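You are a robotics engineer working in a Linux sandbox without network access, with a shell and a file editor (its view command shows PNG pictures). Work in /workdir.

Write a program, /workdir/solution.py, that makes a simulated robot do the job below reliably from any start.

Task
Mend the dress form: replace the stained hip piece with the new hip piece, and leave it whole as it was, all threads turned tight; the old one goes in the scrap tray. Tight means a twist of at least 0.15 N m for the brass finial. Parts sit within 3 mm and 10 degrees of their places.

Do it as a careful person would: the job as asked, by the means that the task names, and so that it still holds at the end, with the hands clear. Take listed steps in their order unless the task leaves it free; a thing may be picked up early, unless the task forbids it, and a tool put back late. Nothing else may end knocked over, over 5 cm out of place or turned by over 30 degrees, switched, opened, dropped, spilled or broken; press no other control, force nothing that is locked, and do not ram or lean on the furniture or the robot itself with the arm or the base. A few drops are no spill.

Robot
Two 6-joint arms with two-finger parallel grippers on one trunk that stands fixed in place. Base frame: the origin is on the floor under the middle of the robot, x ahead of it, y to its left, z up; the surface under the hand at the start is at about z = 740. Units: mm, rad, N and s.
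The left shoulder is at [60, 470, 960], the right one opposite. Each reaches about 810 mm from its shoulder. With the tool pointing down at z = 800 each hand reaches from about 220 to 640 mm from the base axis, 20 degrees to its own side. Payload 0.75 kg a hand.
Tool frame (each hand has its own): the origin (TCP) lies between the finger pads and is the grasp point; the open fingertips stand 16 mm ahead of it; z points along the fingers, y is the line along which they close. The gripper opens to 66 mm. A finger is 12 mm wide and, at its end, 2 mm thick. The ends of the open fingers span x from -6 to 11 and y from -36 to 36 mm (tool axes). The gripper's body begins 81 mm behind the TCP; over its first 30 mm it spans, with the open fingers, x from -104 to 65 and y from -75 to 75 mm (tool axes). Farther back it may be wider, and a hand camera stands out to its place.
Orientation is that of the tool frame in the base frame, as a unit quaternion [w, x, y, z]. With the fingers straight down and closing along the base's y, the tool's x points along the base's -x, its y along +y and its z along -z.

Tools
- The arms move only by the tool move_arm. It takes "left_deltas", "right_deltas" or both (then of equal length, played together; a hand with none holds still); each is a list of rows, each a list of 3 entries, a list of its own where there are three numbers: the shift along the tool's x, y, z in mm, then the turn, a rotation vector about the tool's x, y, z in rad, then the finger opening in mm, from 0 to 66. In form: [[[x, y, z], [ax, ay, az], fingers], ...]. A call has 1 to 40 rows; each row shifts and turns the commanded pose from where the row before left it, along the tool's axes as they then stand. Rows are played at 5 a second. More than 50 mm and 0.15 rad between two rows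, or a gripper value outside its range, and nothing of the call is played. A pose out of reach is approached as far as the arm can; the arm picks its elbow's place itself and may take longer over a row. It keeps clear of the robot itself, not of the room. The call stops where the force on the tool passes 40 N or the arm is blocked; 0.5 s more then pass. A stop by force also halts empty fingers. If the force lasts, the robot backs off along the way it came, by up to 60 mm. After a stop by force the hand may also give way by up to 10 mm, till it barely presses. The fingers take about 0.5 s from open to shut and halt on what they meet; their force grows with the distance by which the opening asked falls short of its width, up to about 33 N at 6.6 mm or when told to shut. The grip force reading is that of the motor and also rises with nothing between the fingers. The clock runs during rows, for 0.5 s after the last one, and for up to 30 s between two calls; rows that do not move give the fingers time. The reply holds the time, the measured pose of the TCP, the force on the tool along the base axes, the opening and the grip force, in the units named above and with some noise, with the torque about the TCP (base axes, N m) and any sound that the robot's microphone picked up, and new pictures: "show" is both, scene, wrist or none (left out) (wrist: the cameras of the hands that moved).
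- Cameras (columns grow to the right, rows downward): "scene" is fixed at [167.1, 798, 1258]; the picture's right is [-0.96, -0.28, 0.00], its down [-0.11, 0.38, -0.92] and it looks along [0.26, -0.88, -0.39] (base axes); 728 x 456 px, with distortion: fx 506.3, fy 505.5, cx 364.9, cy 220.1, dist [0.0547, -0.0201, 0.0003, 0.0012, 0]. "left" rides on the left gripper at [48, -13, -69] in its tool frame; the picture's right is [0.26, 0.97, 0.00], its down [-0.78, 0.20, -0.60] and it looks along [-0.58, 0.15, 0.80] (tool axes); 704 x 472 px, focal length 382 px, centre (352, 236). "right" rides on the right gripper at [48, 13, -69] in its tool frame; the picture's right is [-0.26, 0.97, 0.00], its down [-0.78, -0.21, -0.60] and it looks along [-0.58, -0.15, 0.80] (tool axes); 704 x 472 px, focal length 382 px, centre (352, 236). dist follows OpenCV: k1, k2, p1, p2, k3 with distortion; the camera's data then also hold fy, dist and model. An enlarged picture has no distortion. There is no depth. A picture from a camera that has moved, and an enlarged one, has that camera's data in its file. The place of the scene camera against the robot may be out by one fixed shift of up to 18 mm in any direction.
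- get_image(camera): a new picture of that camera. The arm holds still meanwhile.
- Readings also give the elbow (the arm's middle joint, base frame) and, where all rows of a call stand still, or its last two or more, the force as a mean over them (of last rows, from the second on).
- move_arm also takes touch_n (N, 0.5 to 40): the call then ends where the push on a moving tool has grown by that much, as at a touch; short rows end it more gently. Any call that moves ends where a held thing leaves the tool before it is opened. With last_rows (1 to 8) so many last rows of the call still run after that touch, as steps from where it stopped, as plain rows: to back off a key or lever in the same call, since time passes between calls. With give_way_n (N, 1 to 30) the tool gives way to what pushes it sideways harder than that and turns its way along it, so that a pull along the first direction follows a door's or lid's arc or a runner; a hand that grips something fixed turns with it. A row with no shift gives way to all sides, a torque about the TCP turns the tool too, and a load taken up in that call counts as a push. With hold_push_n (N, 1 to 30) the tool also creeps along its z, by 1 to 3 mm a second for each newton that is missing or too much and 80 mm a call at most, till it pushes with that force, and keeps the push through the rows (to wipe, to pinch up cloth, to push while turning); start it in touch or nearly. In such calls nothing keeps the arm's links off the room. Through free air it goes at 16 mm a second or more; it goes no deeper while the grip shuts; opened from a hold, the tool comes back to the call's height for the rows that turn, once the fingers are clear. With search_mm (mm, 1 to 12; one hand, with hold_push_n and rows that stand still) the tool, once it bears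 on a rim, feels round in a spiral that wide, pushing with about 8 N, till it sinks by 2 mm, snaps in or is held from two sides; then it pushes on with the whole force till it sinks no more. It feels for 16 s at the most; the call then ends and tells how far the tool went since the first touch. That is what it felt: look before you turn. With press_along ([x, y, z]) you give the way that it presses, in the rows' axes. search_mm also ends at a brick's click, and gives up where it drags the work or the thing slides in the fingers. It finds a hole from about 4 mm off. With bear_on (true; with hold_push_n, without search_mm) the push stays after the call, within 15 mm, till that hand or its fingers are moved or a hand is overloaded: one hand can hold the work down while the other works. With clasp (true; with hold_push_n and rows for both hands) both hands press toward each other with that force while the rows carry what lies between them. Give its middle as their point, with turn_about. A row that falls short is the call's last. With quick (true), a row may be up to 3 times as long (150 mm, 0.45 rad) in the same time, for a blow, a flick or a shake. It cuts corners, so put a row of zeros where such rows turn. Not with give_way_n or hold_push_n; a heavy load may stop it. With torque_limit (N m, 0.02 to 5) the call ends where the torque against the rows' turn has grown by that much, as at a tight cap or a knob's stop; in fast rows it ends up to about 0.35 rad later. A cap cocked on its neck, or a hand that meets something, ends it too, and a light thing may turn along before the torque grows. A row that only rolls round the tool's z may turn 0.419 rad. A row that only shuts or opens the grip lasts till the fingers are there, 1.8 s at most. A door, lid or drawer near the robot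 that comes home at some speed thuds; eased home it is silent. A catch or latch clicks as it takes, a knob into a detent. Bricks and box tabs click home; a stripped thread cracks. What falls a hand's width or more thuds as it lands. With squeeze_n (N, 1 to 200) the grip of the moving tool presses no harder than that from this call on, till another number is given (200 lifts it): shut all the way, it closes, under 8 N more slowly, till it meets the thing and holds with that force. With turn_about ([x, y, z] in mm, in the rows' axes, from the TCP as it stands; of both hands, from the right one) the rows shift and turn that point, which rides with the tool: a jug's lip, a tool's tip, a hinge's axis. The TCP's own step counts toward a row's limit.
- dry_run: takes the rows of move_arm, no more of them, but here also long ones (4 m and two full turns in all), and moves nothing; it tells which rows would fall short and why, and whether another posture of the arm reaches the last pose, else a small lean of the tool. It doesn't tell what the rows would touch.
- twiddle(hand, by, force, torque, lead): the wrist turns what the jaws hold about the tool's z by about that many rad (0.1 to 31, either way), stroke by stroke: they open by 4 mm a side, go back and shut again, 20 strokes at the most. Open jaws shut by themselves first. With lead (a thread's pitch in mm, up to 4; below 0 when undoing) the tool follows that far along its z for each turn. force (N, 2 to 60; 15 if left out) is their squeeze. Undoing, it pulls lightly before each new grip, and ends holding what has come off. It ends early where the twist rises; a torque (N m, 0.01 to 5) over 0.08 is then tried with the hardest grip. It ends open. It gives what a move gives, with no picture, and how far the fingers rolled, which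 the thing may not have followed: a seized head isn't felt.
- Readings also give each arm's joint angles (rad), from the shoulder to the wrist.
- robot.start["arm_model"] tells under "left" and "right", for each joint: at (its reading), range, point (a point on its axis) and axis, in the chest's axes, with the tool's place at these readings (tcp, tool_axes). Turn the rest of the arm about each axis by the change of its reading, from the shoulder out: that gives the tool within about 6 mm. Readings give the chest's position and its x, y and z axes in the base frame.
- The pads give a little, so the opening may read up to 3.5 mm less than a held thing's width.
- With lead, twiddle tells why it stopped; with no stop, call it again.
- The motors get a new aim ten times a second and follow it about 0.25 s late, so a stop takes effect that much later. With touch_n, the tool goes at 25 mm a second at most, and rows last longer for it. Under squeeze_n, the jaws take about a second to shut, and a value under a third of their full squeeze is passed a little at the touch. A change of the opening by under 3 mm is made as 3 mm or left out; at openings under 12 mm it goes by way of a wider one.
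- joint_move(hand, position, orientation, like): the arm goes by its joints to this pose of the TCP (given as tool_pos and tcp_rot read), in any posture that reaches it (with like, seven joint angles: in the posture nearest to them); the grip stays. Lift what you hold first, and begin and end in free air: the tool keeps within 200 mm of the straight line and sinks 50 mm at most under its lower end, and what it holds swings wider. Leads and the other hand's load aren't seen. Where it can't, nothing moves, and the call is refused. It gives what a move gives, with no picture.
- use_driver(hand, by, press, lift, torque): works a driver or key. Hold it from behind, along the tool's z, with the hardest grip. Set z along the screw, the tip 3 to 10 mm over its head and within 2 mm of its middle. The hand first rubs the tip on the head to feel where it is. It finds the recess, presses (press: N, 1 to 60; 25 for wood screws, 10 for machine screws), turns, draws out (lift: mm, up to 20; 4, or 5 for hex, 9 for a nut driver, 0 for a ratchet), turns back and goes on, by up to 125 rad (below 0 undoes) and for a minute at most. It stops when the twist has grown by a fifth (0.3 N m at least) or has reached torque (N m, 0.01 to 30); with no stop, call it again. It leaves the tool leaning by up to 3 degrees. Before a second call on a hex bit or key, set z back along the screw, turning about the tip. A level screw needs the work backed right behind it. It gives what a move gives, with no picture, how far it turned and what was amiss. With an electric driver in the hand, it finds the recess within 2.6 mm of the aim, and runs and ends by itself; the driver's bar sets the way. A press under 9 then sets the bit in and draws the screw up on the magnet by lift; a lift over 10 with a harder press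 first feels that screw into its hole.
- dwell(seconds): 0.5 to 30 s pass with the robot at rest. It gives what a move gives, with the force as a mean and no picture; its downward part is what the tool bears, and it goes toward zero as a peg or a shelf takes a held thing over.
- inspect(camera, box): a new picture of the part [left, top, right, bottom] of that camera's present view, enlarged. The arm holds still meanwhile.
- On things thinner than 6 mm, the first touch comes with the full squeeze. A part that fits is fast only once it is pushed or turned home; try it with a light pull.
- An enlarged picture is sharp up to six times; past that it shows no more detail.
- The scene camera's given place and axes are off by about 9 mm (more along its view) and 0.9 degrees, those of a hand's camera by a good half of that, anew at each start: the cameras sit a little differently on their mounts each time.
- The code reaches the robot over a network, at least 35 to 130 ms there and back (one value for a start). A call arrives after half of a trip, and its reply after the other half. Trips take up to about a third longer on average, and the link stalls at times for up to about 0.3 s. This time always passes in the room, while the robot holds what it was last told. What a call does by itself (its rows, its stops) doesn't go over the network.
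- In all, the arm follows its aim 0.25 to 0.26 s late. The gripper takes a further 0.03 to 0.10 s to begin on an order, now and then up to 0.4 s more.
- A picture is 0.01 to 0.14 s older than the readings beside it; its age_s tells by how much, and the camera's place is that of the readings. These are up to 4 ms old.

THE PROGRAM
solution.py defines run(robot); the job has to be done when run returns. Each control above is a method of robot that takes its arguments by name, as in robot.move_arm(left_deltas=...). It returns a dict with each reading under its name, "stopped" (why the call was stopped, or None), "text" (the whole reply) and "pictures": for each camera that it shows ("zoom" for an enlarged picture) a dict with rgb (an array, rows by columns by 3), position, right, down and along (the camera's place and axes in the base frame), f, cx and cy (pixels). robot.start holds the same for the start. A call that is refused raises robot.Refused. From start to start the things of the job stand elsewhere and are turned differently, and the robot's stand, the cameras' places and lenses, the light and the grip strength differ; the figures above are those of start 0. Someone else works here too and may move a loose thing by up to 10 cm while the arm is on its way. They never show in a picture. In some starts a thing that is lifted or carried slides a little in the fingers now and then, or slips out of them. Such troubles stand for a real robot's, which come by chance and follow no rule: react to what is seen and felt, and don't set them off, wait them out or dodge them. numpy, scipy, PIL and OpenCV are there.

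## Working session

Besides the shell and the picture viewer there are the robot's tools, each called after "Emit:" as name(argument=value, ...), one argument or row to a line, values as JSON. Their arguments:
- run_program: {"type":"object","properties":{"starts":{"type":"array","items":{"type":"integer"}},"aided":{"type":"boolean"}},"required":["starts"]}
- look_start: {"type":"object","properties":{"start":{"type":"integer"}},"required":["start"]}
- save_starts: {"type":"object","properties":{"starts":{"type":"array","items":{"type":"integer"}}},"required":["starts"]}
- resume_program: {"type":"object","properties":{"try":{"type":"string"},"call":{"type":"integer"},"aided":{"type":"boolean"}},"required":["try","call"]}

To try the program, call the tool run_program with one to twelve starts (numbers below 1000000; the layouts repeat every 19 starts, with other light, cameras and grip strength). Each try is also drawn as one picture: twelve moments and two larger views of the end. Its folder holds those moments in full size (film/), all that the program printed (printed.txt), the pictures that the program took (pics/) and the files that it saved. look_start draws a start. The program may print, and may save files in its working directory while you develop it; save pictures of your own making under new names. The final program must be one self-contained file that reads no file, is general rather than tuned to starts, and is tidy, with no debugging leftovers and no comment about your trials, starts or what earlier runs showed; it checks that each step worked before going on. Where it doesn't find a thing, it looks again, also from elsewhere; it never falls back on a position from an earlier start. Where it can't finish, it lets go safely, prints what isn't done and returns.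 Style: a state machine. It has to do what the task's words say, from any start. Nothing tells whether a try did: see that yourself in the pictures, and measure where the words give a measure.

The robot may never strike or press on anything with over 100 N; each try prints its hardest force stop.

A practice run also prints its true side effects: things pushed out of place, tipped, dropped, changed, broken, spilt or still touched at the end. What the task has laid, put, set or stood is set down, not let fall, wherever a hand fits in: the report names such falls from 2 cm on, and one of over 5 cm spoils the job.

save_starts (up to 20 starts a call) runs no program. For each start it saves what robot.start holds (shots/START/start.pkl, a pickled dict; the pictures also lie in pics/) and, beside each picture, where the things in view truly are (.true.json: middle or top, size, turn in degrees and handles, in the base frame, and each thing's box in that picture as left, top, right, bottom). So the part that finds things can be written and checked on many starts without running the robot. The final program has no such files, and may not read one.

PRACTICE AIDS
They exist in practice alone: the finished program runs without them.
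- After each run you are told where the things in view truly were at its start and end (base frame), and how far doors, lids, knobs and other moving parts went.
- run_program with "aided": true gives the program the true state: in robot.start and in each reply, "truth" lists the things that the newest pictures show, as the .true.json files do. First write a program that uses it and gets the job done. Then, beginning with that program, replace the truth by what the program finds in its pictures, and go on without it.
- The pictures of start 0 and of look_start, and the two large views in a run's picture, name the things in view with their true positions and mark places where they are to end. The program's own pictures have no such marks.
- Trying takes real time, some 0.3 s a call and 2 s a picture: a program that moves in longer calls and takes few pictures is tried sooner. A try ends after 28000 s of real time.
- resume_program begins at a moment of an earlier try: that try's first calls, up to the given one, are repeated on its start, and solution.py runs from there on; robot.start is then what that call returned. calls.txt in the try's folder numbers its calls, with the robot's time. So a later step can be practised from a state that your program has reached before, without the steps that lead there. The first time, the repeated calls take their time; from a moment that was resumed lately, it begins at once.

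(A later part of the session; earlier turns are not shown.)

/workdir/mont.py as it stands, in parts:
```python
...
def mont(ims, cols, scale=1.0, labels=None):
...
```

Emit:
run_program(
  starts=[31,32,33,34,35,36,37,38,39,40],
)

```text
start 31: the program ran to its end; ended at 1168 s after 556 calls; force stops 0; side effects: none; picture: runs/037_start31/film.png
truly, at the start (base frame, mm): dress form stand middle [294.0, 181.0, 851.0], turned -86.0 degrees; new hip piece middle [355.0, 376.0, 783.0], turned 111.0 degrees; bust piece middle [292.0, 181.0, 894.0], turned -86.0 degrees; oak neck ring middle [294.0, 181.0, 943.0], turned -86.0 degrees; brass finial middle [294.0, 181.0, 964.0], turned -86.0 degrees; stained hip piece middle [294.0, 181.0, 819.0], turned -86.0 degrees; spare part board middle [373.0, 439.0, 746.0], turned -108.0 degrees
truly, at the end (base frame, mm): dress form stand middle [295.0, 182.0, 851.0], turned -86.0 degrees; new hip piece middle [294.0, 182.0, 819.0], turned 93.0 degrees; bust piece middle [293.0, 182.0, 894.0], turned -85.0 degrees; oak neck ring middle [295.0, 183.0, 943.0], turned 170.0 degrees; brass finial middle [295.0, 182.0, 964.0], turned -72.0 degrees; stained hip piece middle [308.0, -178.0, 775.0], turned -37.0 degrees; form scrap top [310.0, -179.0, 744.0], turned -127.0 degrees; spare part board middle [373.0, 439.0, 746.0], turned -108.0 degrees
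The finial is tightened to 0.23 N m.
The dress form is mended and the stained hip piece is in the scrap tray.

start 32: the program ran to its end; ended at 1175 s after 547 calls; force stops 0; side effects: none; picture: runs/037_start32/film.png
truly, at the start (base frame, mm): dress form stand middle [304.0, 55.0, 851.0], turned -41.0 degrees; new hip piece middle [320.0, 382.0, 777.0], turned -164.0 degrees; bust piece middle [302.0, 53.0, 894.0], turned -41.0 degrees; oak neck ring middle [304.0, 55.0, 943.0], turned -41.0 degrees; brass finial middle [304.0, 55.0, 964.0], turned -41.0 degrees; stained hip piece middle [304.0, 55.0, 819.0], turned -41.0 degrees; form scrap top [394.0, -291.0, 744.0], turned -91.0 degrees; spare part board middle [313.0, 278.0, 746.0], turned -110.0 degrees; scrap tray middle [394.0, -291.0, 757.0], turned -91.0 degrees
truly, at the end (base frame, mm): dress form stand middle [306.0, 56.0, 851.0], turned -42.0 degrees; new hip piece middle [306.0, 55.0, 819.0], turned -40.0 degrees; bust piece middle [304.0, 54.0, 894.0], turned -44.0 degrees; oak neck ring middle [306.0, 55.0, 943.0], turned -75.0 degrees; brass finial middle [306.0, 56.0, 964.0], turned 157.0 degrees; stained hip piece middle [393.0, -292.0, 775.0], turned 90.0 degrees; scrap tray middle [394.0, -290.0, 757.0], turned -91.0 degrees; spare part board middle [313.0, 277.0, 746.0], turned -110.0 degrees
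The finial is tightened to 0.25 N m.
The dress form is mended and the stained hip piece is in the scrap tray.

start 33: the program ran to its end; ended at 1322 s after 712 calls; force stops 0; side effects: none; picture: runs/037_start33/film.png
truly, at the start (base frame, mm): dress form stand middle [479.0, 67.0, 851.0], turned -112.0 degrees; new hip piece middle [349.0, 294.0, 781.0], turned 16.0 degrees; bust piece middle [477.0, 68.0, 894.0], turned -112.0 degrees; oak neck ring middle [479.0, 67.0, 943.0], turned -112.0 degrees; brass finial middle [479.0, 67.0, 964.0], turned -112.0 degrees; stained hip piece middle [479.0, 67.0, 819.0], turned -112.0 degrees; form scrap top [341.0, -214.0, 744.0], turned -82.0 degrees; scrap tray middle [341.0, -214.0, 757.0], turned -82.0 degrees; spare part board middle [426.0, 337.0, 746.0], turned -71.0 degrees
truly, at the end (base frame, mm): dress form stand middle [482.0, 70.0, 851.0], turned -114.0 degrees; new hip piece middle [482.0, 70.0, 819.0], turned 65.0 degrees; bust piece middle [480.0, 71.0, 894.0], turned -112.0 degrees; oak neck ring middle [481.0, 70.0, 943.0], turned -128.0 degrees; brass finial middle [482.0, 70.0, 964.0], turned -17.0 degrees; stained hip piece middle [340.0, -213.0, 775.0], turned -7.0 degrees; form scrap top [341.0, -214.0, 744.0], turned -82.0 degrees; spare part board middle [426.0, 337.0, 746.0], turned -71.0 degrees
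TAKE: the finial is not where it was
The finial is tightened to 0.23 N m.
The dress form is mended and the stained hip piece is in the scrap tray.

start 34: the program ran to its end; ended at 1247 s after 608 calls; force stops 0; side effects: none; picture: runs/037_start34/film.png
truly, at the start (base frame, mm): dress form stand middle [482.0, 145.0, 851.0], turned -81.0 degrees; new hip piece middle [418.0, 456.0, 781.0], turned -70.0 degrees; bust piece middle [480.0, 144.0, 894.0], turned -81.0 degrees; oak neck ring middle [482.0, 145.0, 943.0], turned -81.0 degrees; brass finial middle [482.0, 145.0, 964.0], turned -81.0 degrees; stained hip piece middle [482.0, 145.0, 819.0], turned -81.0 degrees; form scrap top [438.0, -192.0, 744.0], turned -71.0 degrees; scrap tray middle [438.0, -192.0, 757.0], turned -71.0 degrees; spare part board middle [471.0, 388.0, 746.0], turned -63.0 degrees
truly, at the end (base frame, mm): dress form stand middle [482.0, 145.0, 851.0], turned -82.0 degrees; new hip piece middle [482.0, 145.0, 819.0], turned 101.0 degrees; bust piece middle [480.0, 145.0, 894.0], turned -79.0 degrees; oak neck ring middle [482.0, 145.0, 943.0], turned -51.0 degrees; brass finial middle [482.0, 145.0, 964.0], turned 94.0 degrees; stained hip piece middle [427.0, -160.0, 775.0], turned -42.0 degrees; form scrap top [438.0, -192.0, 744.0], turned -71.0 degrees; spare part board middle [471.0, 388.0, 746.0], turned -63.0 degrees
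PUT: the left arm stopped in row 13 (left hand): the held thing left the tool; the commanded pose is now the measured one
PUT: the finial is not where it was
The finial is tightened to 0.24 N m.
The dress form is mended and the stained hip piece is in the scrap tray.

start 35: the program ran to its end; ended at 1364 s after 727 calls; force stops 0; side effects: none; picture: runs/037_start35/film.png
truly, at the start (base frame, mm): dress form stand middle [502.0, 101.0, 851.0], turned -124.0 degrees; new hip piece middle [429.0, 426.0, 777.0], turned -5.0 degrees; bust piece middle [501.0, 103.0, 894.0], turned -124.0 degrees; oak neck ring middle [502.0, 101.0, 943.0], turned -124.0 degrees; brass finial middle [502.0, 101.0, 964.0], turned -124.0 degrees; stained hip piece middle [502.0, 101.0, 819.0], turned -124.0 degrees; form scrap top [396.0, -251.0, 744.0], turned -52.0 degrees; spare part board middle [447.0, 329.0, 746.0], turned -91.0 degrees; scrap tray middle [396.0, -251.0, 757.0], turned -52.0 degrees
truly, at the end (base frame, mm): dress form stand middle [503.0, 102.0, 851.0], turned -124.0 degrees; new hip piece middle [503.0, 102.0, 819.0], turned 55.0 degrees; bust piece middle [501.0, 104.0, 894.0], turned -125.0 degrees; oak neck ring middle [502.0, 103.0, 943.0], turned -87.0 degrees; brass finial middle [503.0, 102.0, 964.0], turned -12.0 degrees; stained hip piece middle [396.0, -252.0, 775.0], turned 112.0 degrees; form scrap top [396.0, -251.0, 744.0], turned -52.0 degrees; spare part board middle [447.0, 329.0, 746.0], turned -91.0 degrees; scrap tray middle [396.0, -251.0, 757.0], turned -52.0 degrees
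The finial is tightened to 0.28 N m.
The dress form is mended and the stained hip piece is in the scrap tray.

start 36: the program ran to its end; ended at 1298 s after 663 calls; force stops 0; side effects: none; picture: runs/037_start36/film.png
truly, at the start (base frame, mm): dress form stand middle [453.0, -52.0, 851.0], turned -98.0 degrees; new hip piece middle [513.0, 203.0, 783.0], turned -14.0 degrees; bust piece middle [451.0, -52.0, 894.0], turned -98.0 degrees; oak neck ring middle [453.0, -52.0, 943.0], turned -98.0 degrees; brass finial middle [453.0, -52.0, 964.0], turned -98.0 degrees; stained hip piece middle [453.0, -52.0, 819.0], turned -98.0 degrees; form scrap top [398.0, -360.0, 744.0], turned -76.0 degrees; scrap tray middle [398.0, -360.0, 757.0], turned -76.0 degrees; spare part board middle [467.0, 247.0, 746.0], turned -88.0 degrees
truly, at the end (base frame, mm): dress form stand middle [455.0, -55.0, 851.0], turned -100.0 degrees; new hip piece middle [455.0, -55.0, 819.0], turned -101.0 degrees; bust piece middle [453.0, -54.0, 894.0], turned -101.0 degrees; oak neck ring middle [454.0, -55.0, 943.0], turned -100.0 degrees; brass finial middle [455.0, -55.0, 964.0], turned 15.0 degrees; stained hip piece middle [397.0, -358.0, 775.0], turned -75.0 degrees; form scrap top [399.0, -359.0, 744.0], turned -76.0 degrees; scrap tray middle [399.0, -359.0, 757.0], turned -76.0 degrees
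The finial is tightened to 0.25 N m.
The dress form is mended and the stained hip piece is in the scrap tray.

start 37: the program ran to its end; ended at 1601 s after 774 calls; force stops 0; side effects: none; picture: runs/037_start37/film.png
truly, at the start (base frame, mm): dress form stand middle [500.0, -94.0, 851.0], turned -49.0 degrees; new hip piece middle [503.0, 287.0, 778.0], turned 31.0 degrees; bust piece middle [498.0, -95.0, 894.0], turned -49.0 degrees; oak neck ring middle [500.0, -94.0, 943.0], turned -49.0 degrees; brass finial middle [500.0, -94.0, 964.0], turned -49.0 degrees; stained hip piece middle [500.0, -94.0, 819.0], turned -49.0 degrees; form scrap top [358.0, -342.0, 744.0], turned -92.0 degrees; spare part board middle [428.0, 217.0, 746.0], turned -117.0 degrees; scrap tray middle [358.0, -342.0, 757.0], turned -92.0 degrees
truly, at the end (base frame, mm): dress form stand middle [502.0, -96.0, 851.0], turned -47.0 degrees; new hip piece middle [502.0, -96.0, 819.0], turned -45.0 degrees; bust piece middle [501.0, -97.0, 894.0], turned -45.0 degrees; oak neck ring middle [503.0, -95.0, 943.0], turned -177.0 degrees; brass finial middle [502.0, -96.0, 964.0], turned 123.0 degrees; stained hip piece middle [358.0, -343.0, 775.0], turned -93.0 degrees; form scrap top [358.0, -342.0, 744.0], turned -92.0 degrees; scrap tray middle [358.0, -342.0, 757.0], turned -92.0 degrees
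PUT: the right arm stopped in row 35 (right hand): the held thing left the tool; the commanded pose is now the measured one
TAKE: the stained hip piece is not where it was
PUT: the neck ring is not where it was
The finial is tightened to 0.29 N m.
The dress form is mended and the stained hip piece is in the scrap tray.

start 38: the program ran to its end; ended at 1251 s after 622 calls; force stops 0; side effects: none; picture: runs/037_start38/film.png
truly, at the start (base frame, mm): dress form stand middle [465.0, 86.0, 851.0], turned -110.0 degrees; new hip piece middle [253.0, 279.0, 783.0], turned -70.0 degrees; bust piece middle [463.0, 86.0, 894.0], turned -110.0 degrees; oak neck ring middle [465.0, 86.0, 943.0], turned -110.0 degrees; brass finial middle [465.0, 86.0, 964.0], turned -110.0 degrees; stained hip piece middle [465.0, 86.0, 819.0], turned -110.0 degrees; form scrap top [357.0, -320.0, 744.0], turned -91.0 degrees; spare part board middle [293.0, 277.0, 746.0], turned -68.0 degrees; scrap tray middle [357.0, -320.0, 757.0], turned -91.0 degrees
truly, at the end (base frame, mm): dress form stand middle [465.0, 86.0, 851.0], turned -111.0 degrees; new hip piece middle [465.0, 86.0, 819.0], turned 68.0 degrees; bust piece middle [463.0, 86.0, 894.0], turned -112.0 degrees; oak neck ring middle [467.0, 85.0, 943.0], turned -161.0 degrees; brass finial middle [465.0, 86.0, 964.0], turned 45.0 degrees; stained hip piece middle [356.0, -331.0, 775.0], turned -90.0 degrees; form scrap top [357.0, -320.0, 744.0], turned -91.0 degrees; scrap tray middle [357.0, -320.0, 757.0], turned -91.0 degrees; spare part board middle [293.0, 277.0, 746.0], turned -68.0 degrees
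The finial is tightened to 0.26 N m.
The dress form is mended and the stained hip piece is in the scrap tray.

start 39: the program ran to its end; ended at 1255 s after 557 calls; force stops 0; side effects: none; picture: runs/037_start39/film.png
truly, at the start (base frame, mm): dress form stand middle [308.0, -106.0, 851.0], turned -68.0 degrees; new hip piece middle [354.0, 313.0, 777.0], turned 20.0 degrees; bust piece middle [306.0, -106.0, 894.0], turned -68.0 degrees; oak neck ring middle [308.0, -106.0, 943.0], turned -69.0 degrees; brass finial middle [308.0, -106.0, 964.0], turned -68.0 degrees; stained hip piece middle [308.0, -106.0, 819.0], turned -68.0 degrees; form scrap top [336.0, -313.0, 744.0], turned -65.0 degrees; scrap tray middle [336.0, -313.0, 757.0], turned -65.0 degrees; spare part board middle [325.0, 213.0, 746.0], turned -89.0 degrees; dress form leaflet middle [660.0, -128.0, 873.0], turned -81.0 degrees
truly, at the end (base frame, mm): dress form stand middle [310.0, -106.0, 851.0], turned -66.0 degrees; new hip piece middle [311.0, -107.0, 819.0], turned 113.0 degrees; bust piece middle [308.0, -107.0, 894.0], turned -67.0 degrees; oak neck ring middle [311.0, -106.0, 943.0], turned 113.0 degrees; brass finial middle [310.0, -106.0, 964.0], turned 156.0 degrees; stained hip piece middle [332.0, -312.0, 775.0], turned -65.0 degrees; form scrap top [336.0, -313.0, 744.0], turned -65.0 degrees; scrap tray middle [336.0, -313.0, 757.0], turned -65.0 degrees
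TAKE: the left arm stopped in row 10 (left hand): the held thing left the tool; the commanded pose is now the measured one
The finial is tightened to 0.23 N m.
The dress form is mended and the stained hip piece is in the scrap tray.

start 40: the program ran to its end; ended at 1234 s after 606 calls; force stops 0; side effects: none; picture: runs/037_start40/film.png
truly, at the start (base frame, mm): dress form stand middle [367.0, 2.0, 851.0], turned -23.0 degrees; new hip piece middle [450.0, 222.0, 783.0], turned 129.0 degrees; bust piece middle [366.0, 0.0, 894.0], turned -23.0 degrees; oak neck ring middle [367.0, 2.0, 943.0], turned -23.0 degrees; brass finial middle [367.0, 2.0, 964.0], turned -23.0 degrees; stained hip piece middle [367.0, 2.0, 819.0], turned -23.0 degrees; form scrap top [430.0, -207.0, 744.0], turned -90.0 degrees; scrap tray middle [430.0, -207.0, 757.0], turned -90.0 degrees; spare part board middle [395.0, 268.0, 746.0], turned -121.0 degrees
truly, at the end (base frame, mm): dress form stand middle [367.0, 0.0, 851.0], turned -23.0 degrees; new hip piece middle [368.0, 0.0, 819.0], turned 158.0 degrees; bust piece middle [367.0, -2.0, 894.0], turned -22.0 degrees; oak neck ring middle [367.0, 0.0, 943.0], turned -111.0 degrees; brass finial middle [367.0, 0.0, 964.0], turned 113.0 degrees; stained hip piece middle [433.0, -206.0, 775.0], turned 0.0 degrees; form scrap top [432.0, -205.0, 744.0], turned -90.0 degrees; spare part board middle [395.0, 268.0, 746.0], turned -121.0 degrees
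The finial is tightened to 0.25 N m.
The dress form is mended and the stained hip piece is in the scrap tray.
```

View /workdir/runs/037_start37/film.png

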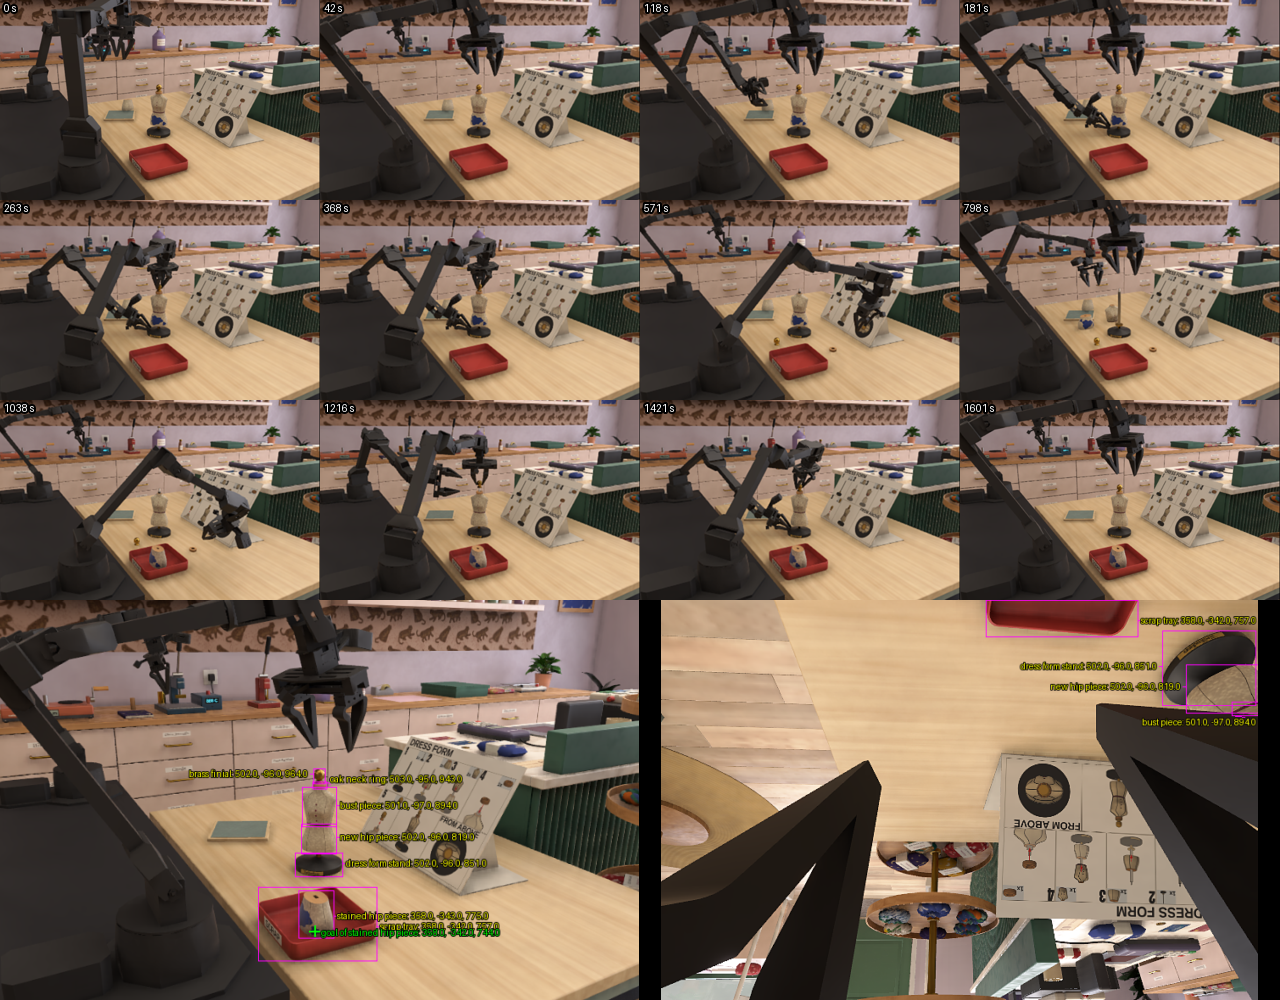

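```bash
cd /workdir; cmp solution.py snap/solution_037.py && echo same; for s in 33 34 37 39; do echo "-- $s"; cat runs/037_start$s/printed.txt; ls runs/037_start$s runs/037_start$s/film | tr '\n' ' '; echo; done
```

```text
same
-- 33
TAKE: the finial is not where it was
The finial is tightened to 0.23 N m.
The dress form is mended and the stained hip piece is in the scrap tray.
runs/037_start33: calls.txt film film.png pics printed.txt solution.py  runs/037_start33/film: 00_0s.png 01_42s.png 02_72s.png 03_170s.png 04_241s.png 05_337s.png 06_418s.png 07_580s.png 08_803s.png 09_1050s.png 10_1164s.png 11_1322s.png 
-- 34
PUT: the left arm stopped in row 13 (left hand): the held thing left the tool; the commanded pose is now the measured one
PUT: the finial is not where it was
The finial is tightened to 0.24 N m.
The dress form is mended and the stained hip piece is in the scrap tray.
runs/037_start34: calls.txt film film.png pics printed.txt solution.py  runs/037_start34/film: 00_0s.png 01_28s.png 02_73s.png 03_136s.png 04_222s.png 05_286s.png 06_408s.png 07_515s.png 08_711s.png 09_879s.png 10_1141s.png 11_1247s.png 
-- 37
PUT: the right arm stopped in row 35 (right hand): the held thing left the tool; the commanded pose is now the measured one
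TAKE: the stained hip piece is not where it was
PUT: the neck ring is not where it was
The finial is tightened to 0.29 N m.
The dress form is mended and the stained hip piece is in the scrap tray.
runs/037_start37: calls.txt film film.png pics printed.txt solution.py  runs/037_start37/film: 00_0s.png 01_42s.png 02_118s.png 03_181s.png 04_263s.png 05_368s.png 06_571s.png 07_798s.png 08_1038s.png 09_1216s.png 10_1421s.png 11_1601s.png 
-- 39
TAKE: the left arm stopped in row 10 (left hand): the held thing left the tool; the commanded pose is now the measured one
The finial is tightened to 0.23 N m.
The dress form is mended and the stained hip piece is in the scrap tray.
runs/037_start39: calls.txt film film.png pics printed.txt solution.py  runs/037_start39/film: 00_0s.png 01_41s.png 02_72s.png 03_155s.png 04_208s.png 05_310s.png 06_386s.png 07_543s.png 08_675s.png 09_928s.png 10_1085s.png 11_1255s.png 
```

```bash
cd /workdir && python3 mont.py v/ends.jpg 5 0.45 $(for s in 31 32 33 34 35 36 37 38 39 40; do ls runs/037_start$s/pics/*zoom.png | tail -1; done) && cat mont.py | head -20; for s in 34 37 39; do echo -- $s; awk '{print $4}' runs/037_start$s/calls.txt | sort | uniq -c | tr '\n' ' '; echo; grep -n -i "stop\|left the" runs/037_start$s/calls.txt | head; done; head -3 runs/037_start34/calls.txt
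```

```text
import sys, cv2, numpy as np
def mont(ims, cols, scale=1.0, labels=None):
    ims=[cv2.resize(i,None,fx=scale,fy=scale,interpolation=cv2.INTER_AREA if scale<1 else cv2.INTER_CUBIC) for i in ims]
    h=max(i.shape[0] for i in ims); w=max(i.shape[1] for i in ims)
    rows=(len(ims)+cols-1)//cols
    o=np.zeros((rows*h,cols*w,3),np.uint8)
    for k,i in enumerate(ims):
        o[k//cols*h:k//cols*h+i.shape[0],k%cols*w:k%cols*w+i.shape[1]]=i
        if labels: cv2.putText(o,str(labels[k]),(k%cols*w+4,k//cols*h+18),0,0.6,(0,255,255),2)
    return o
if __name__=='__main__':
    out,cols,scale=sys.argv[1],int(sys.argv[2]),float(sys.argv[3])
    fs=sys.argv[4:]
    cv2.imwrite(out,mont([cv2.imread(f) for f in fs],cols,scale,['/'.join([f.split('/')[-3] if f.count('/')>1 else '',f.split('/')[-1][:-4]]) for f in fs]))
-- 34
    119 inspect     489 move_arm 
-- 37
    154 inspect     620 move_arm 
-- 39
    113 inspect     444 move_arm 
1 4.5 s move_arm
2 8.1 s move_arm
3 15.6 s move_arm
```

View /workdir/v/ends.jpg

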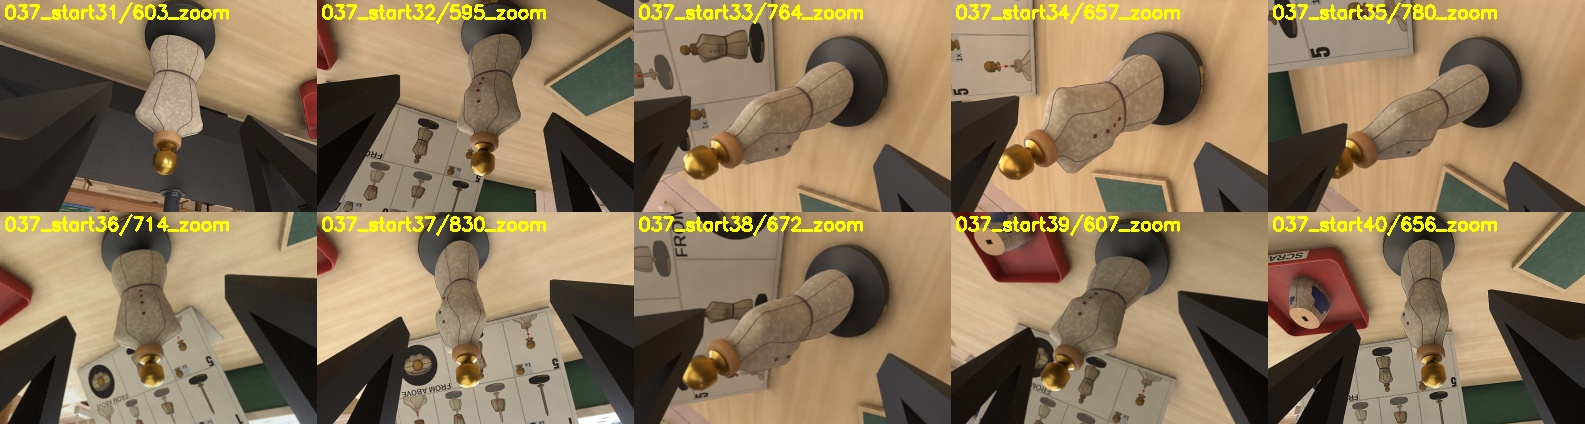

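```bash
cd /workdir && for s in 33 34 37 39; do echo -- $s; ls runs/037_start$s/pics | grep png | grep -v zoom | awk -F_ '$1>50' | sed 's/.png//' | tr '\n' ' '; echo; done
```

```text
-- 33
311_left 336_right 338_right 358_right 374_left 376_left 394_left 410_right 412_right 427_right 435_left 436_left 437_left 438_left 439_left 441_left 457_right 459_right 474_right 477_right 752_right 756_right 758_right 761_left 763_left 
-- 34
186_left 187_left 188_left 189_left 190_left 193_left 245_right 274_right 276_right 292_right 308_right 310_right 328_right 344_right 346_right 360_right 379_right 381_right 414_right 417_right 427_right 430_right 646_right 649_right 651_right 654_left 656_left 
-- 37
278_right 279_right 280_right 281_right 282_right 285_right 288_left 289_left 290_left 291_left 292_left 294_left 295_left 296_left 298_right 299_right 300_right 301_right 303_right 304_right 305_right 306_right 307_right 310_right 358_left 359_left 360_left 362_left 363_left 365_left 381_left 407_right 409_right 429_right 443_right 445_right 447_right 471_right 502_right 503_right 506_right 507_right 508_right 510_right 526_left 528_left 542_left 558_left 560_left 572_left 575_left 819_left 823_right 825_right 827_right 829_right 
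-- 39
234_left 257_left 258_left 260_left 261_left 262_left 264_left 281_right 285_right 302_right 317_left 319_left 334_left 350_left 353_left 368_left 388_left 391_left 402_left 406_left 597_left 600_right 602_right 604_right 606_right 
```

```bash
cd /workdir && pick(){ s=$1; shift; for n in "$@"; do ls runs/037_start$s/pics/$(printf %03d $n)_*.png 2>/dev/null | head -1; done; }; rng(){ ls runs/037_start$1/pics/*.png | awk -F/ -v a=$2 -v b=$3 '{split($NF,x,"_"); if(x[1]+0>=a && x[1]+0<=b) print}'; }; python3 mont.py v/a.jpg 6 0.36 $(rng 37 268 330) ; python3 mont.py v/b.jpg 6 0.36 $(rng 37 490 530) $(rng 34 176 215) ; python3 mont.py v/c.jpg 6 0.36 $(rng 39 244 290) $(rng 33 430 460)
```

```text
(no output)
```

View /workdir/v/a.jpg

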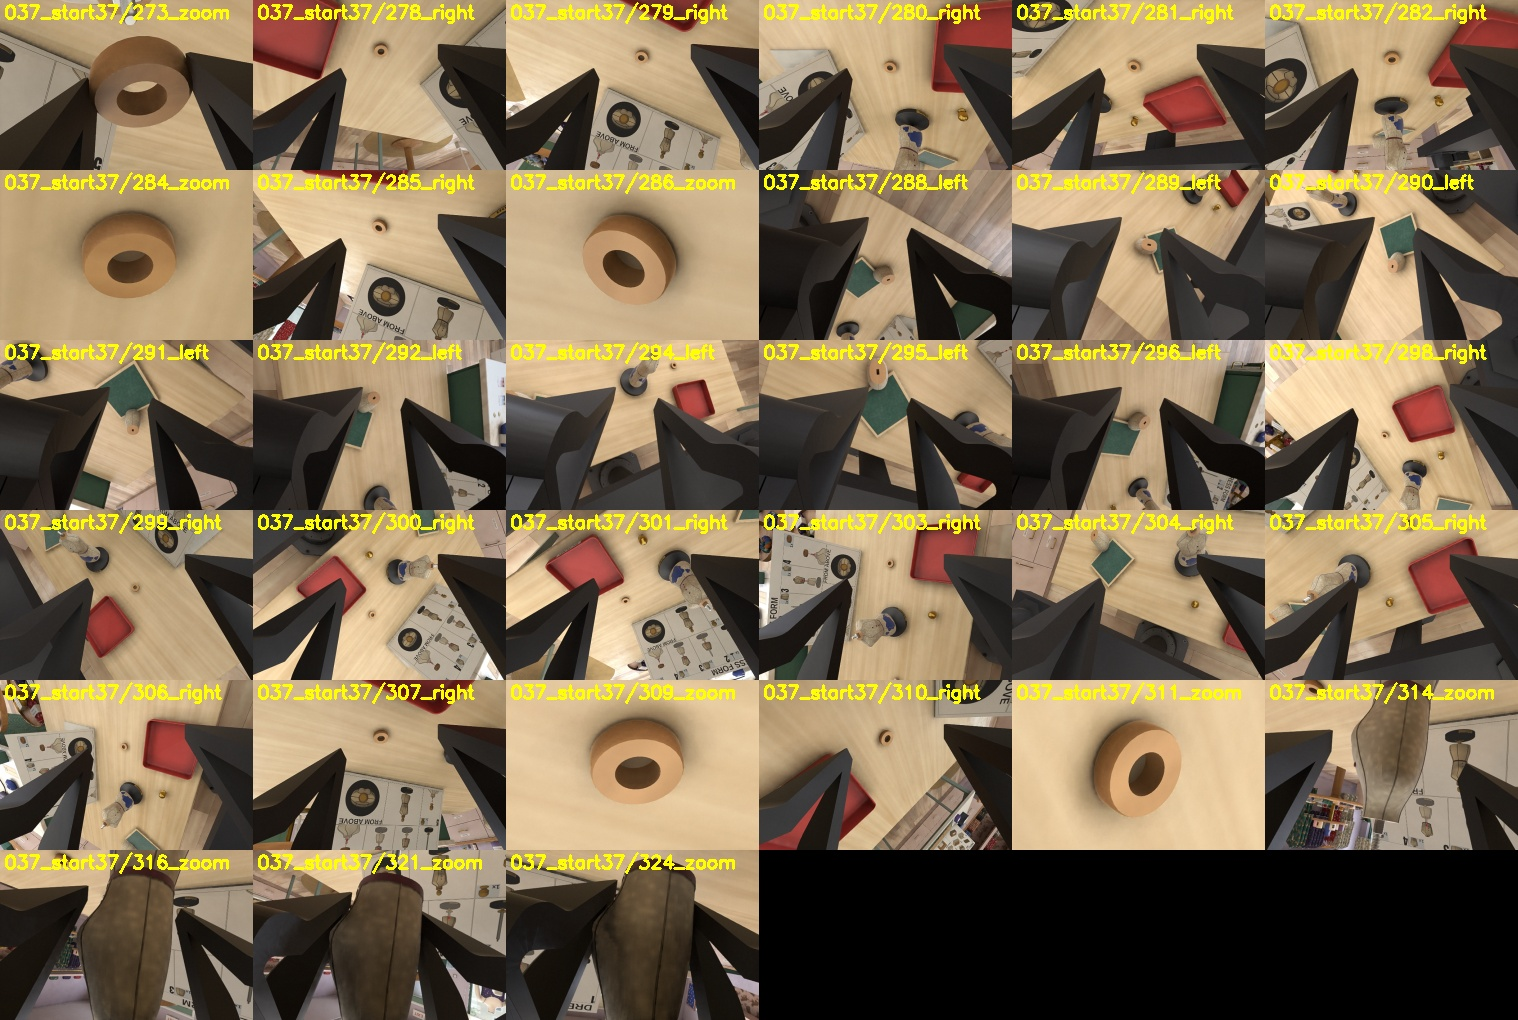

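View /workdir/v/b.jpg

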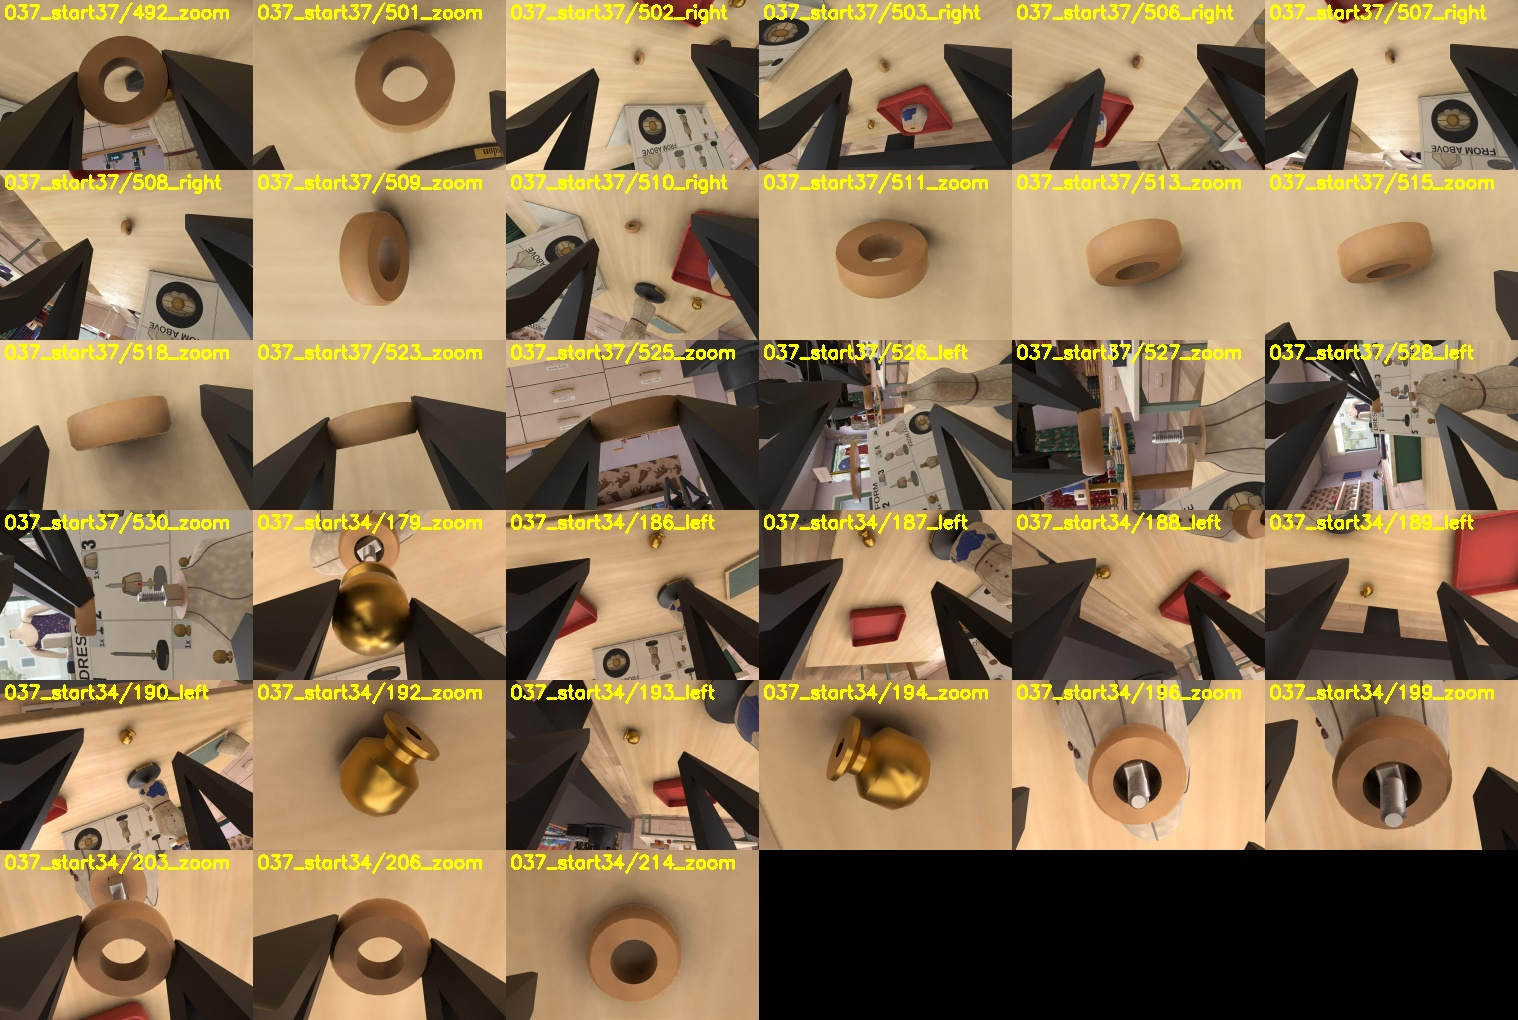

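View /workdir/v/c.jpg

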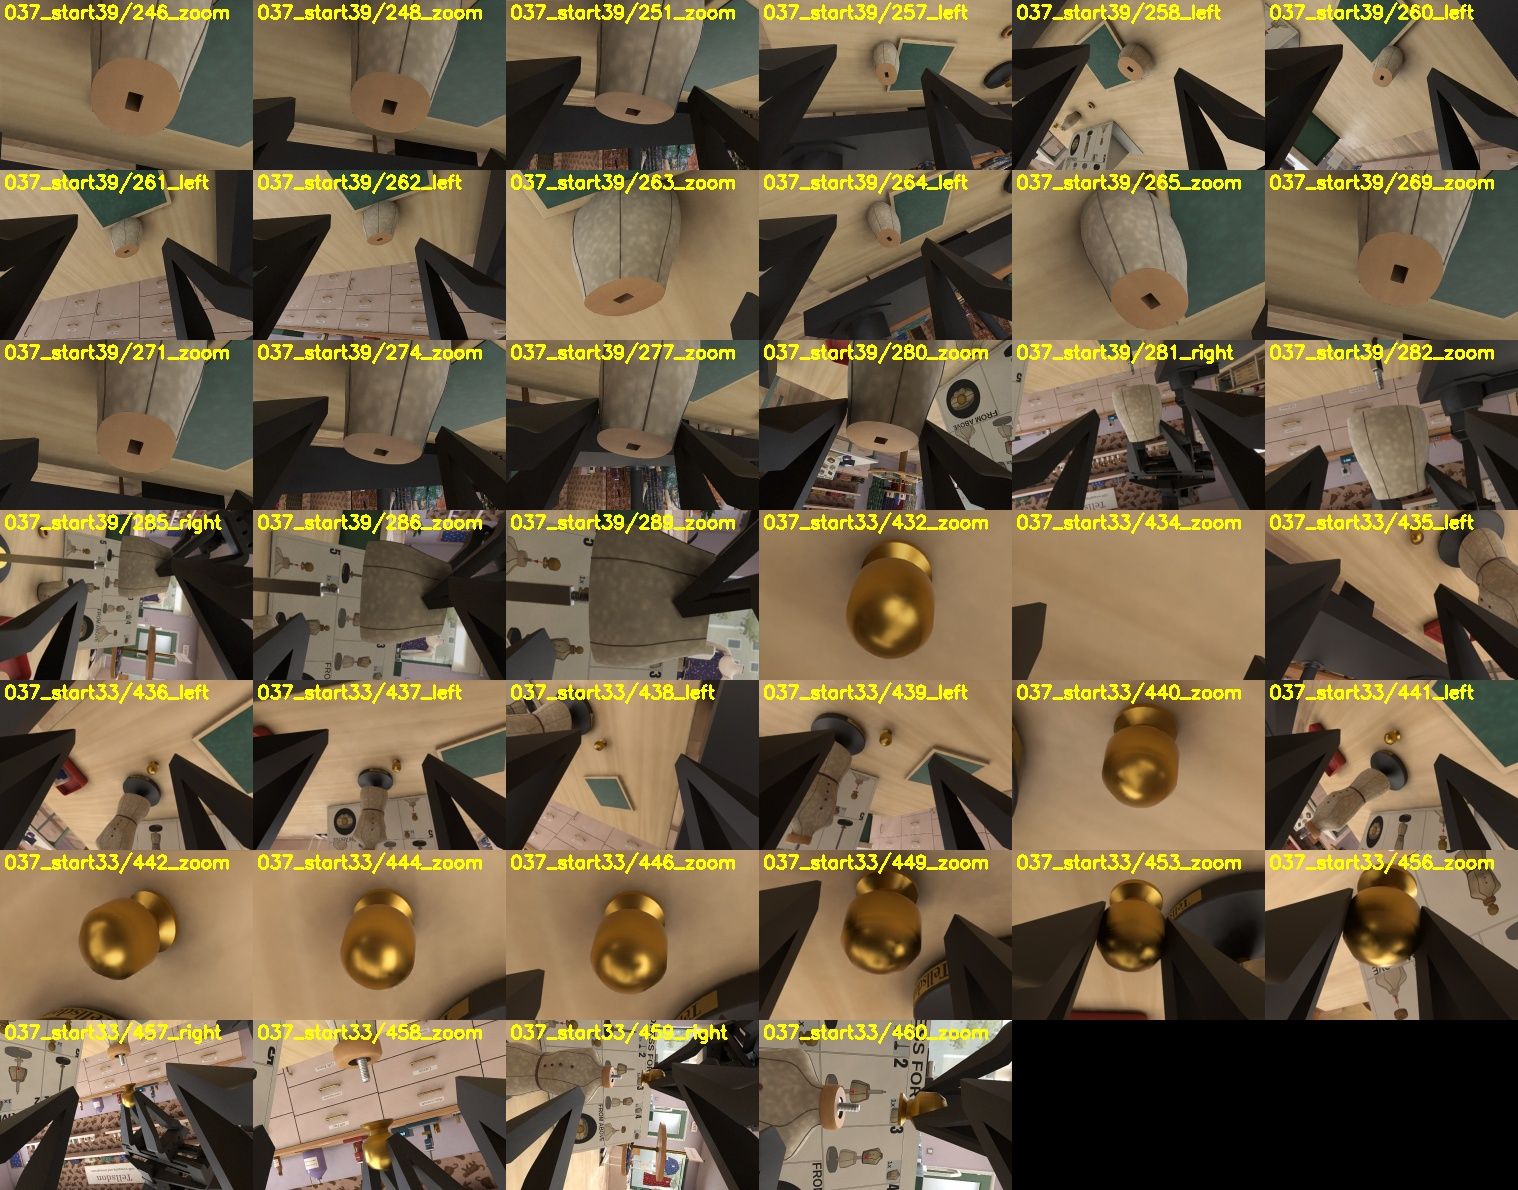

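```bash
cd /workdir && python3 - <<'P'
import cv2,glob,sys
sys.path.insert(0,'.')
from mont import mont
fs=['runs/037_start37/pics/%s_zoom.png'%n for n in (273,284,286,309,311,527)]
import os
fs+=sorted(glob.glob('runs/037_start37/pics/53[0-9]_zoom.png')+glob.glob('runs/037_start37/pics/54[0-9]_zoom.png'))[-3:]
cv2.imwrite('v/a.jpg',mont([cv2.imread(f) for f in fs],3,0.75,[f[-12:-4] for f in fs]))
P
```

```text
(no output)
```

View /workdir/v/a.jpg

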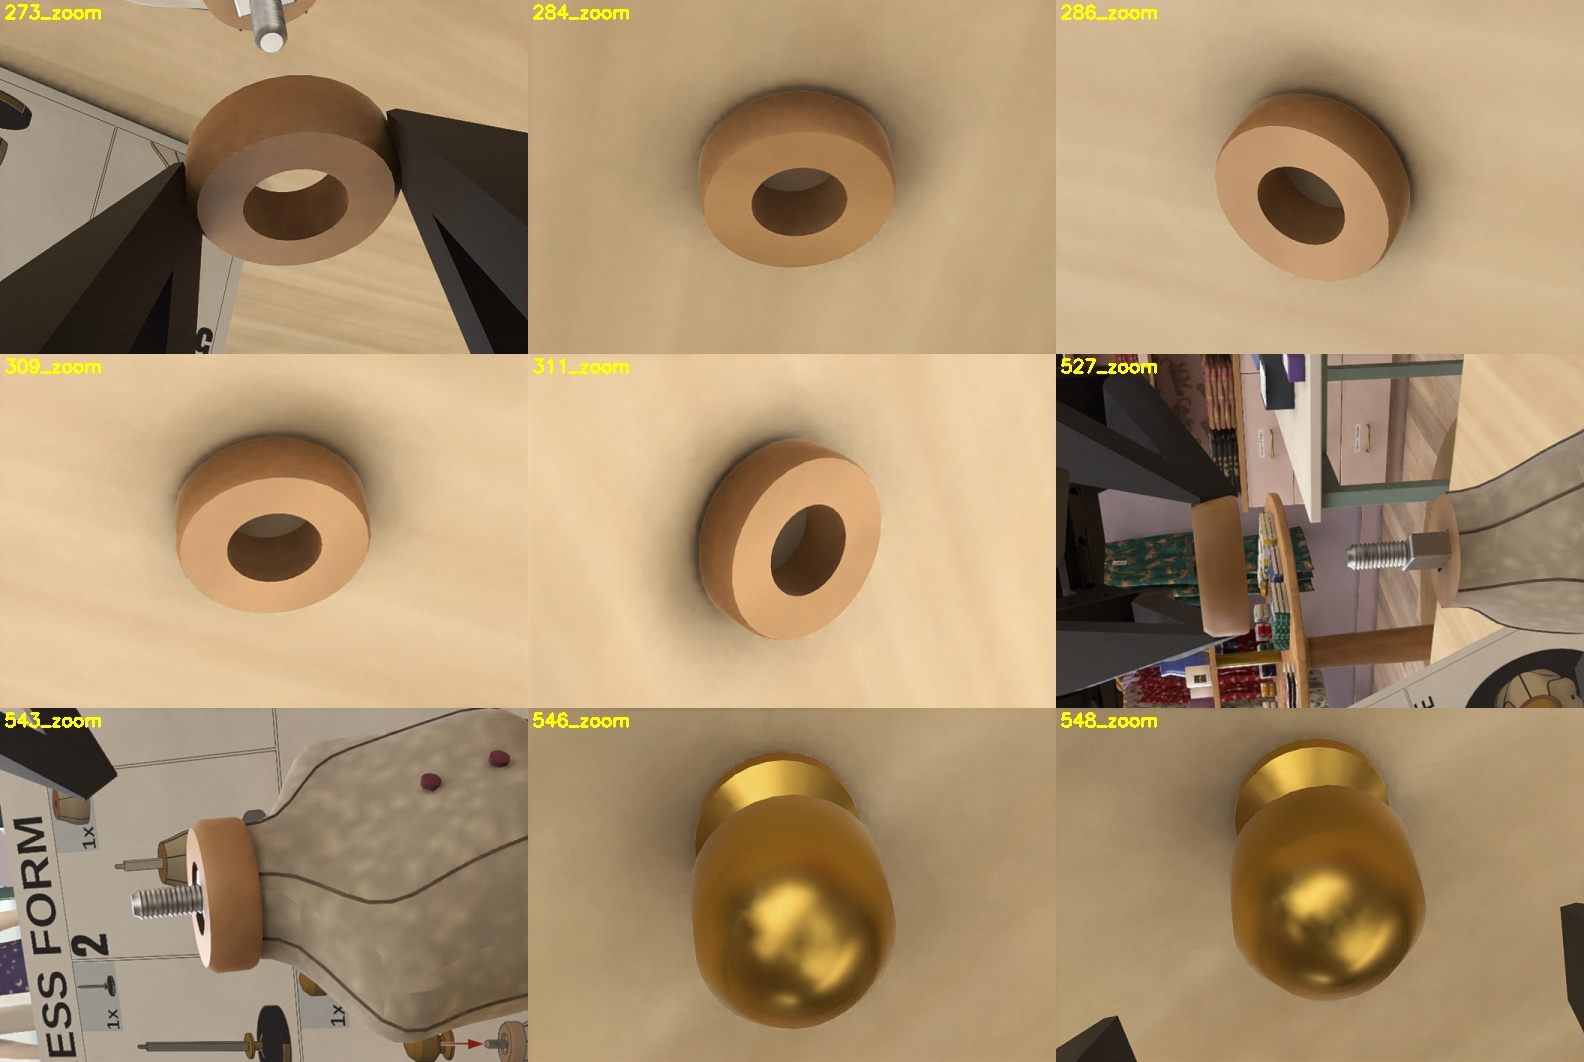

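```bash
cd /workdir && for r in 036_start0 036_start3 036_start4 036_start5 036_start6 036_start9; do echo $r $(awk '/== put.*neck ring/{k++} k==2&&/fit#/&&/neck/{printf "%s ", $2} /== take.*finial/{if(k==2)exit}' runs/$r/log.txt); done; cat dev/shopt.py | head -60
```

```text
036_start0 fit#106 fit#107 fit#108 fit#109 fit#110
036_start3 fit#102 fit#103 fit#104 fit#105
036_start4 fit#129 fit#130 fit#131 fit#132
036_start5 fit#116 fit#117 fit#118 fit#119 fit#120
036_start6 fit#100 fit#101 fit#102 fit#103
036_start9 fit#102 fit#103 fit#104 fit#105
from shp import *
import copy as cp, os
from scipy.spatial import cKDTree
s0=pickle.load(open('shots/0/start.pkl','rb'));f0=pickle.load(open('dev/faults0.pkl','rb'))
ch={h:Chain(h,s0) for h in HANDS}
for h in ch: ch[h].faults=f0[h]
V={r:ld(r,ch) for r in('007','009','012','013','014','016')}
P=cp.deepcopy(P0);P['hseam']=[1.02];P['bseam']=[1.02]
if os.path.exists('dev/P.pkl'): P=pickle.load(open('dev/P.pkl','rb'))
F=Pose([463,87,741.2],rot_z(np.radians(-110)));F2=Pose([463,85,741.2],rot_z(np.radians(-109)))
Z=dict(stand=0,hip=48,bust=110,ring=198,fin=208)
def form(F,names): return [[n,F.raised(Z[n])] for n in names.split()]
def held(tool,grip,P): return tool@(grip.inv()@P)
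v=V['012'];fu=v[2].tool@(Pose([464.5,84,1005],aim(27,70)).inv()@Pose([465,84,983],np.eye(3)))
scenes=[(form(F,'stand hip bust ring fin'),V['007'][:20]),
 ([['hip',Pose([251.5,280,753],rot_z(np.radians(-70)))]],V['016'][0:14:2]),
 ([['fin',fu]],[v[0],v[2]]),([['ring',Pose([483,349,741],np.eye(3))]],[v[9]]),
 (form(F2,'stand hip bust'),[v[10],V['013'][0],V['013'][1]]),
 (form(F2,'stand hip'),[V['013'][11],V['013'][12],V['014'][0]]),
 ([['bust',Pose([464.3,82.5,995],rot_z(np.radians(-109)))]],V['013'][8:11]),
 ([['hip',Pose([464,83,988],rot_z(np.radians(-109)))]],V['014'][5:7]+[V['014'][3]]),
 (form(F2,'stand'),[V['014'][4],V['014'][7],V['013'][13],V['013'][11]]),
 (form(F2,'stand bust ring')+[['fin',Pose([465,84,983])]],V['009'][7:9]),
 ([['bust',Pose([472,-119,741],rot_z(np.radians(-131)))]],[V['013'][13],V['014'][0],V['014'][4]]),
]
free=[]
def add(k,idx,own,sig): free.append((k,idx,own,sig))
for i in range(len(P['hip'])):
    for j in(1,2): add('hip',(i,j),'hip',1.5)
add('hsq',(0,),'hip',0.3);add('hseam',(0,),'hip',0.1)
for i in range(len(P['bust'])):
    for j in(1,2,3):
        if j<3 or 0<i<8: add('bust',(i,j),'bust',1.5)
    if i>6 and i<len(P['bust'])-1: add('bust',(i,0),'bust',0.7)
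add('bsq',(0,),'bust',0.3);add('bseam',(0,),'bust',0.1);add('chest',(0,),'bust',3);add('chest',(1,),'bust',3)
for i in range(2):
    for j in range(3): add('band',(i,j),'bust',0.7)
for i in range(len(P['fin'])):
    add('fin',(i,1),'fin',1)
    if 0<i<len(P['fin'])-1: add('fin',(i,0),'fin',1)
for i in range(4): add('ring',(i,1),'ring',0.5)
add('ring',(1,0),'ring',0.5);add('ring',(2,0),'ring',0.5);add('rbore',(0,),'ring',0.5);add('fbore',(0,),'fin',0.5)
for j in range(4): add('slot',(j,),'hip bust',0.5)
for i in range(len(P['base'])):
    if i<3: add('base',(i,1),'stand',1)
    if i: add('base',(i,0),'stand',2)
for k in('collar','post','stud'):
    for j in range(3): add(k,(j,),'stand',0.5)
def bump(P,k,idx,d):
    if len(idx)==1: P[k][idx[0]]+=d
    else: P[k][idx[0]][idx[1]]+=d
for it in range(int(sys.argv[1])):
    reach=float(sys.argv[2]) if it==0 else 2.5
    S=build(P);SP=[]
    for k,idx,own,sig in free:
        Q=cp.deepcopy(P);bump(Q,k,idx,0.04*sig);SP.append(build(Q))
    n=len(free);HH=np.eye(n)*1.0;gg=np.zeros(n);out=[];ims=[]
    for bs,vs in scenes:
        B=[Body(nm,S[nm],p) for nm,p in bs]
        f=Fit({b:spread(2,2 if len(B)<2 else 0.4,2 if len(B)<2 else 0.2,2) for b in B},vs,view_spread=1.5,reach=reach)
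```

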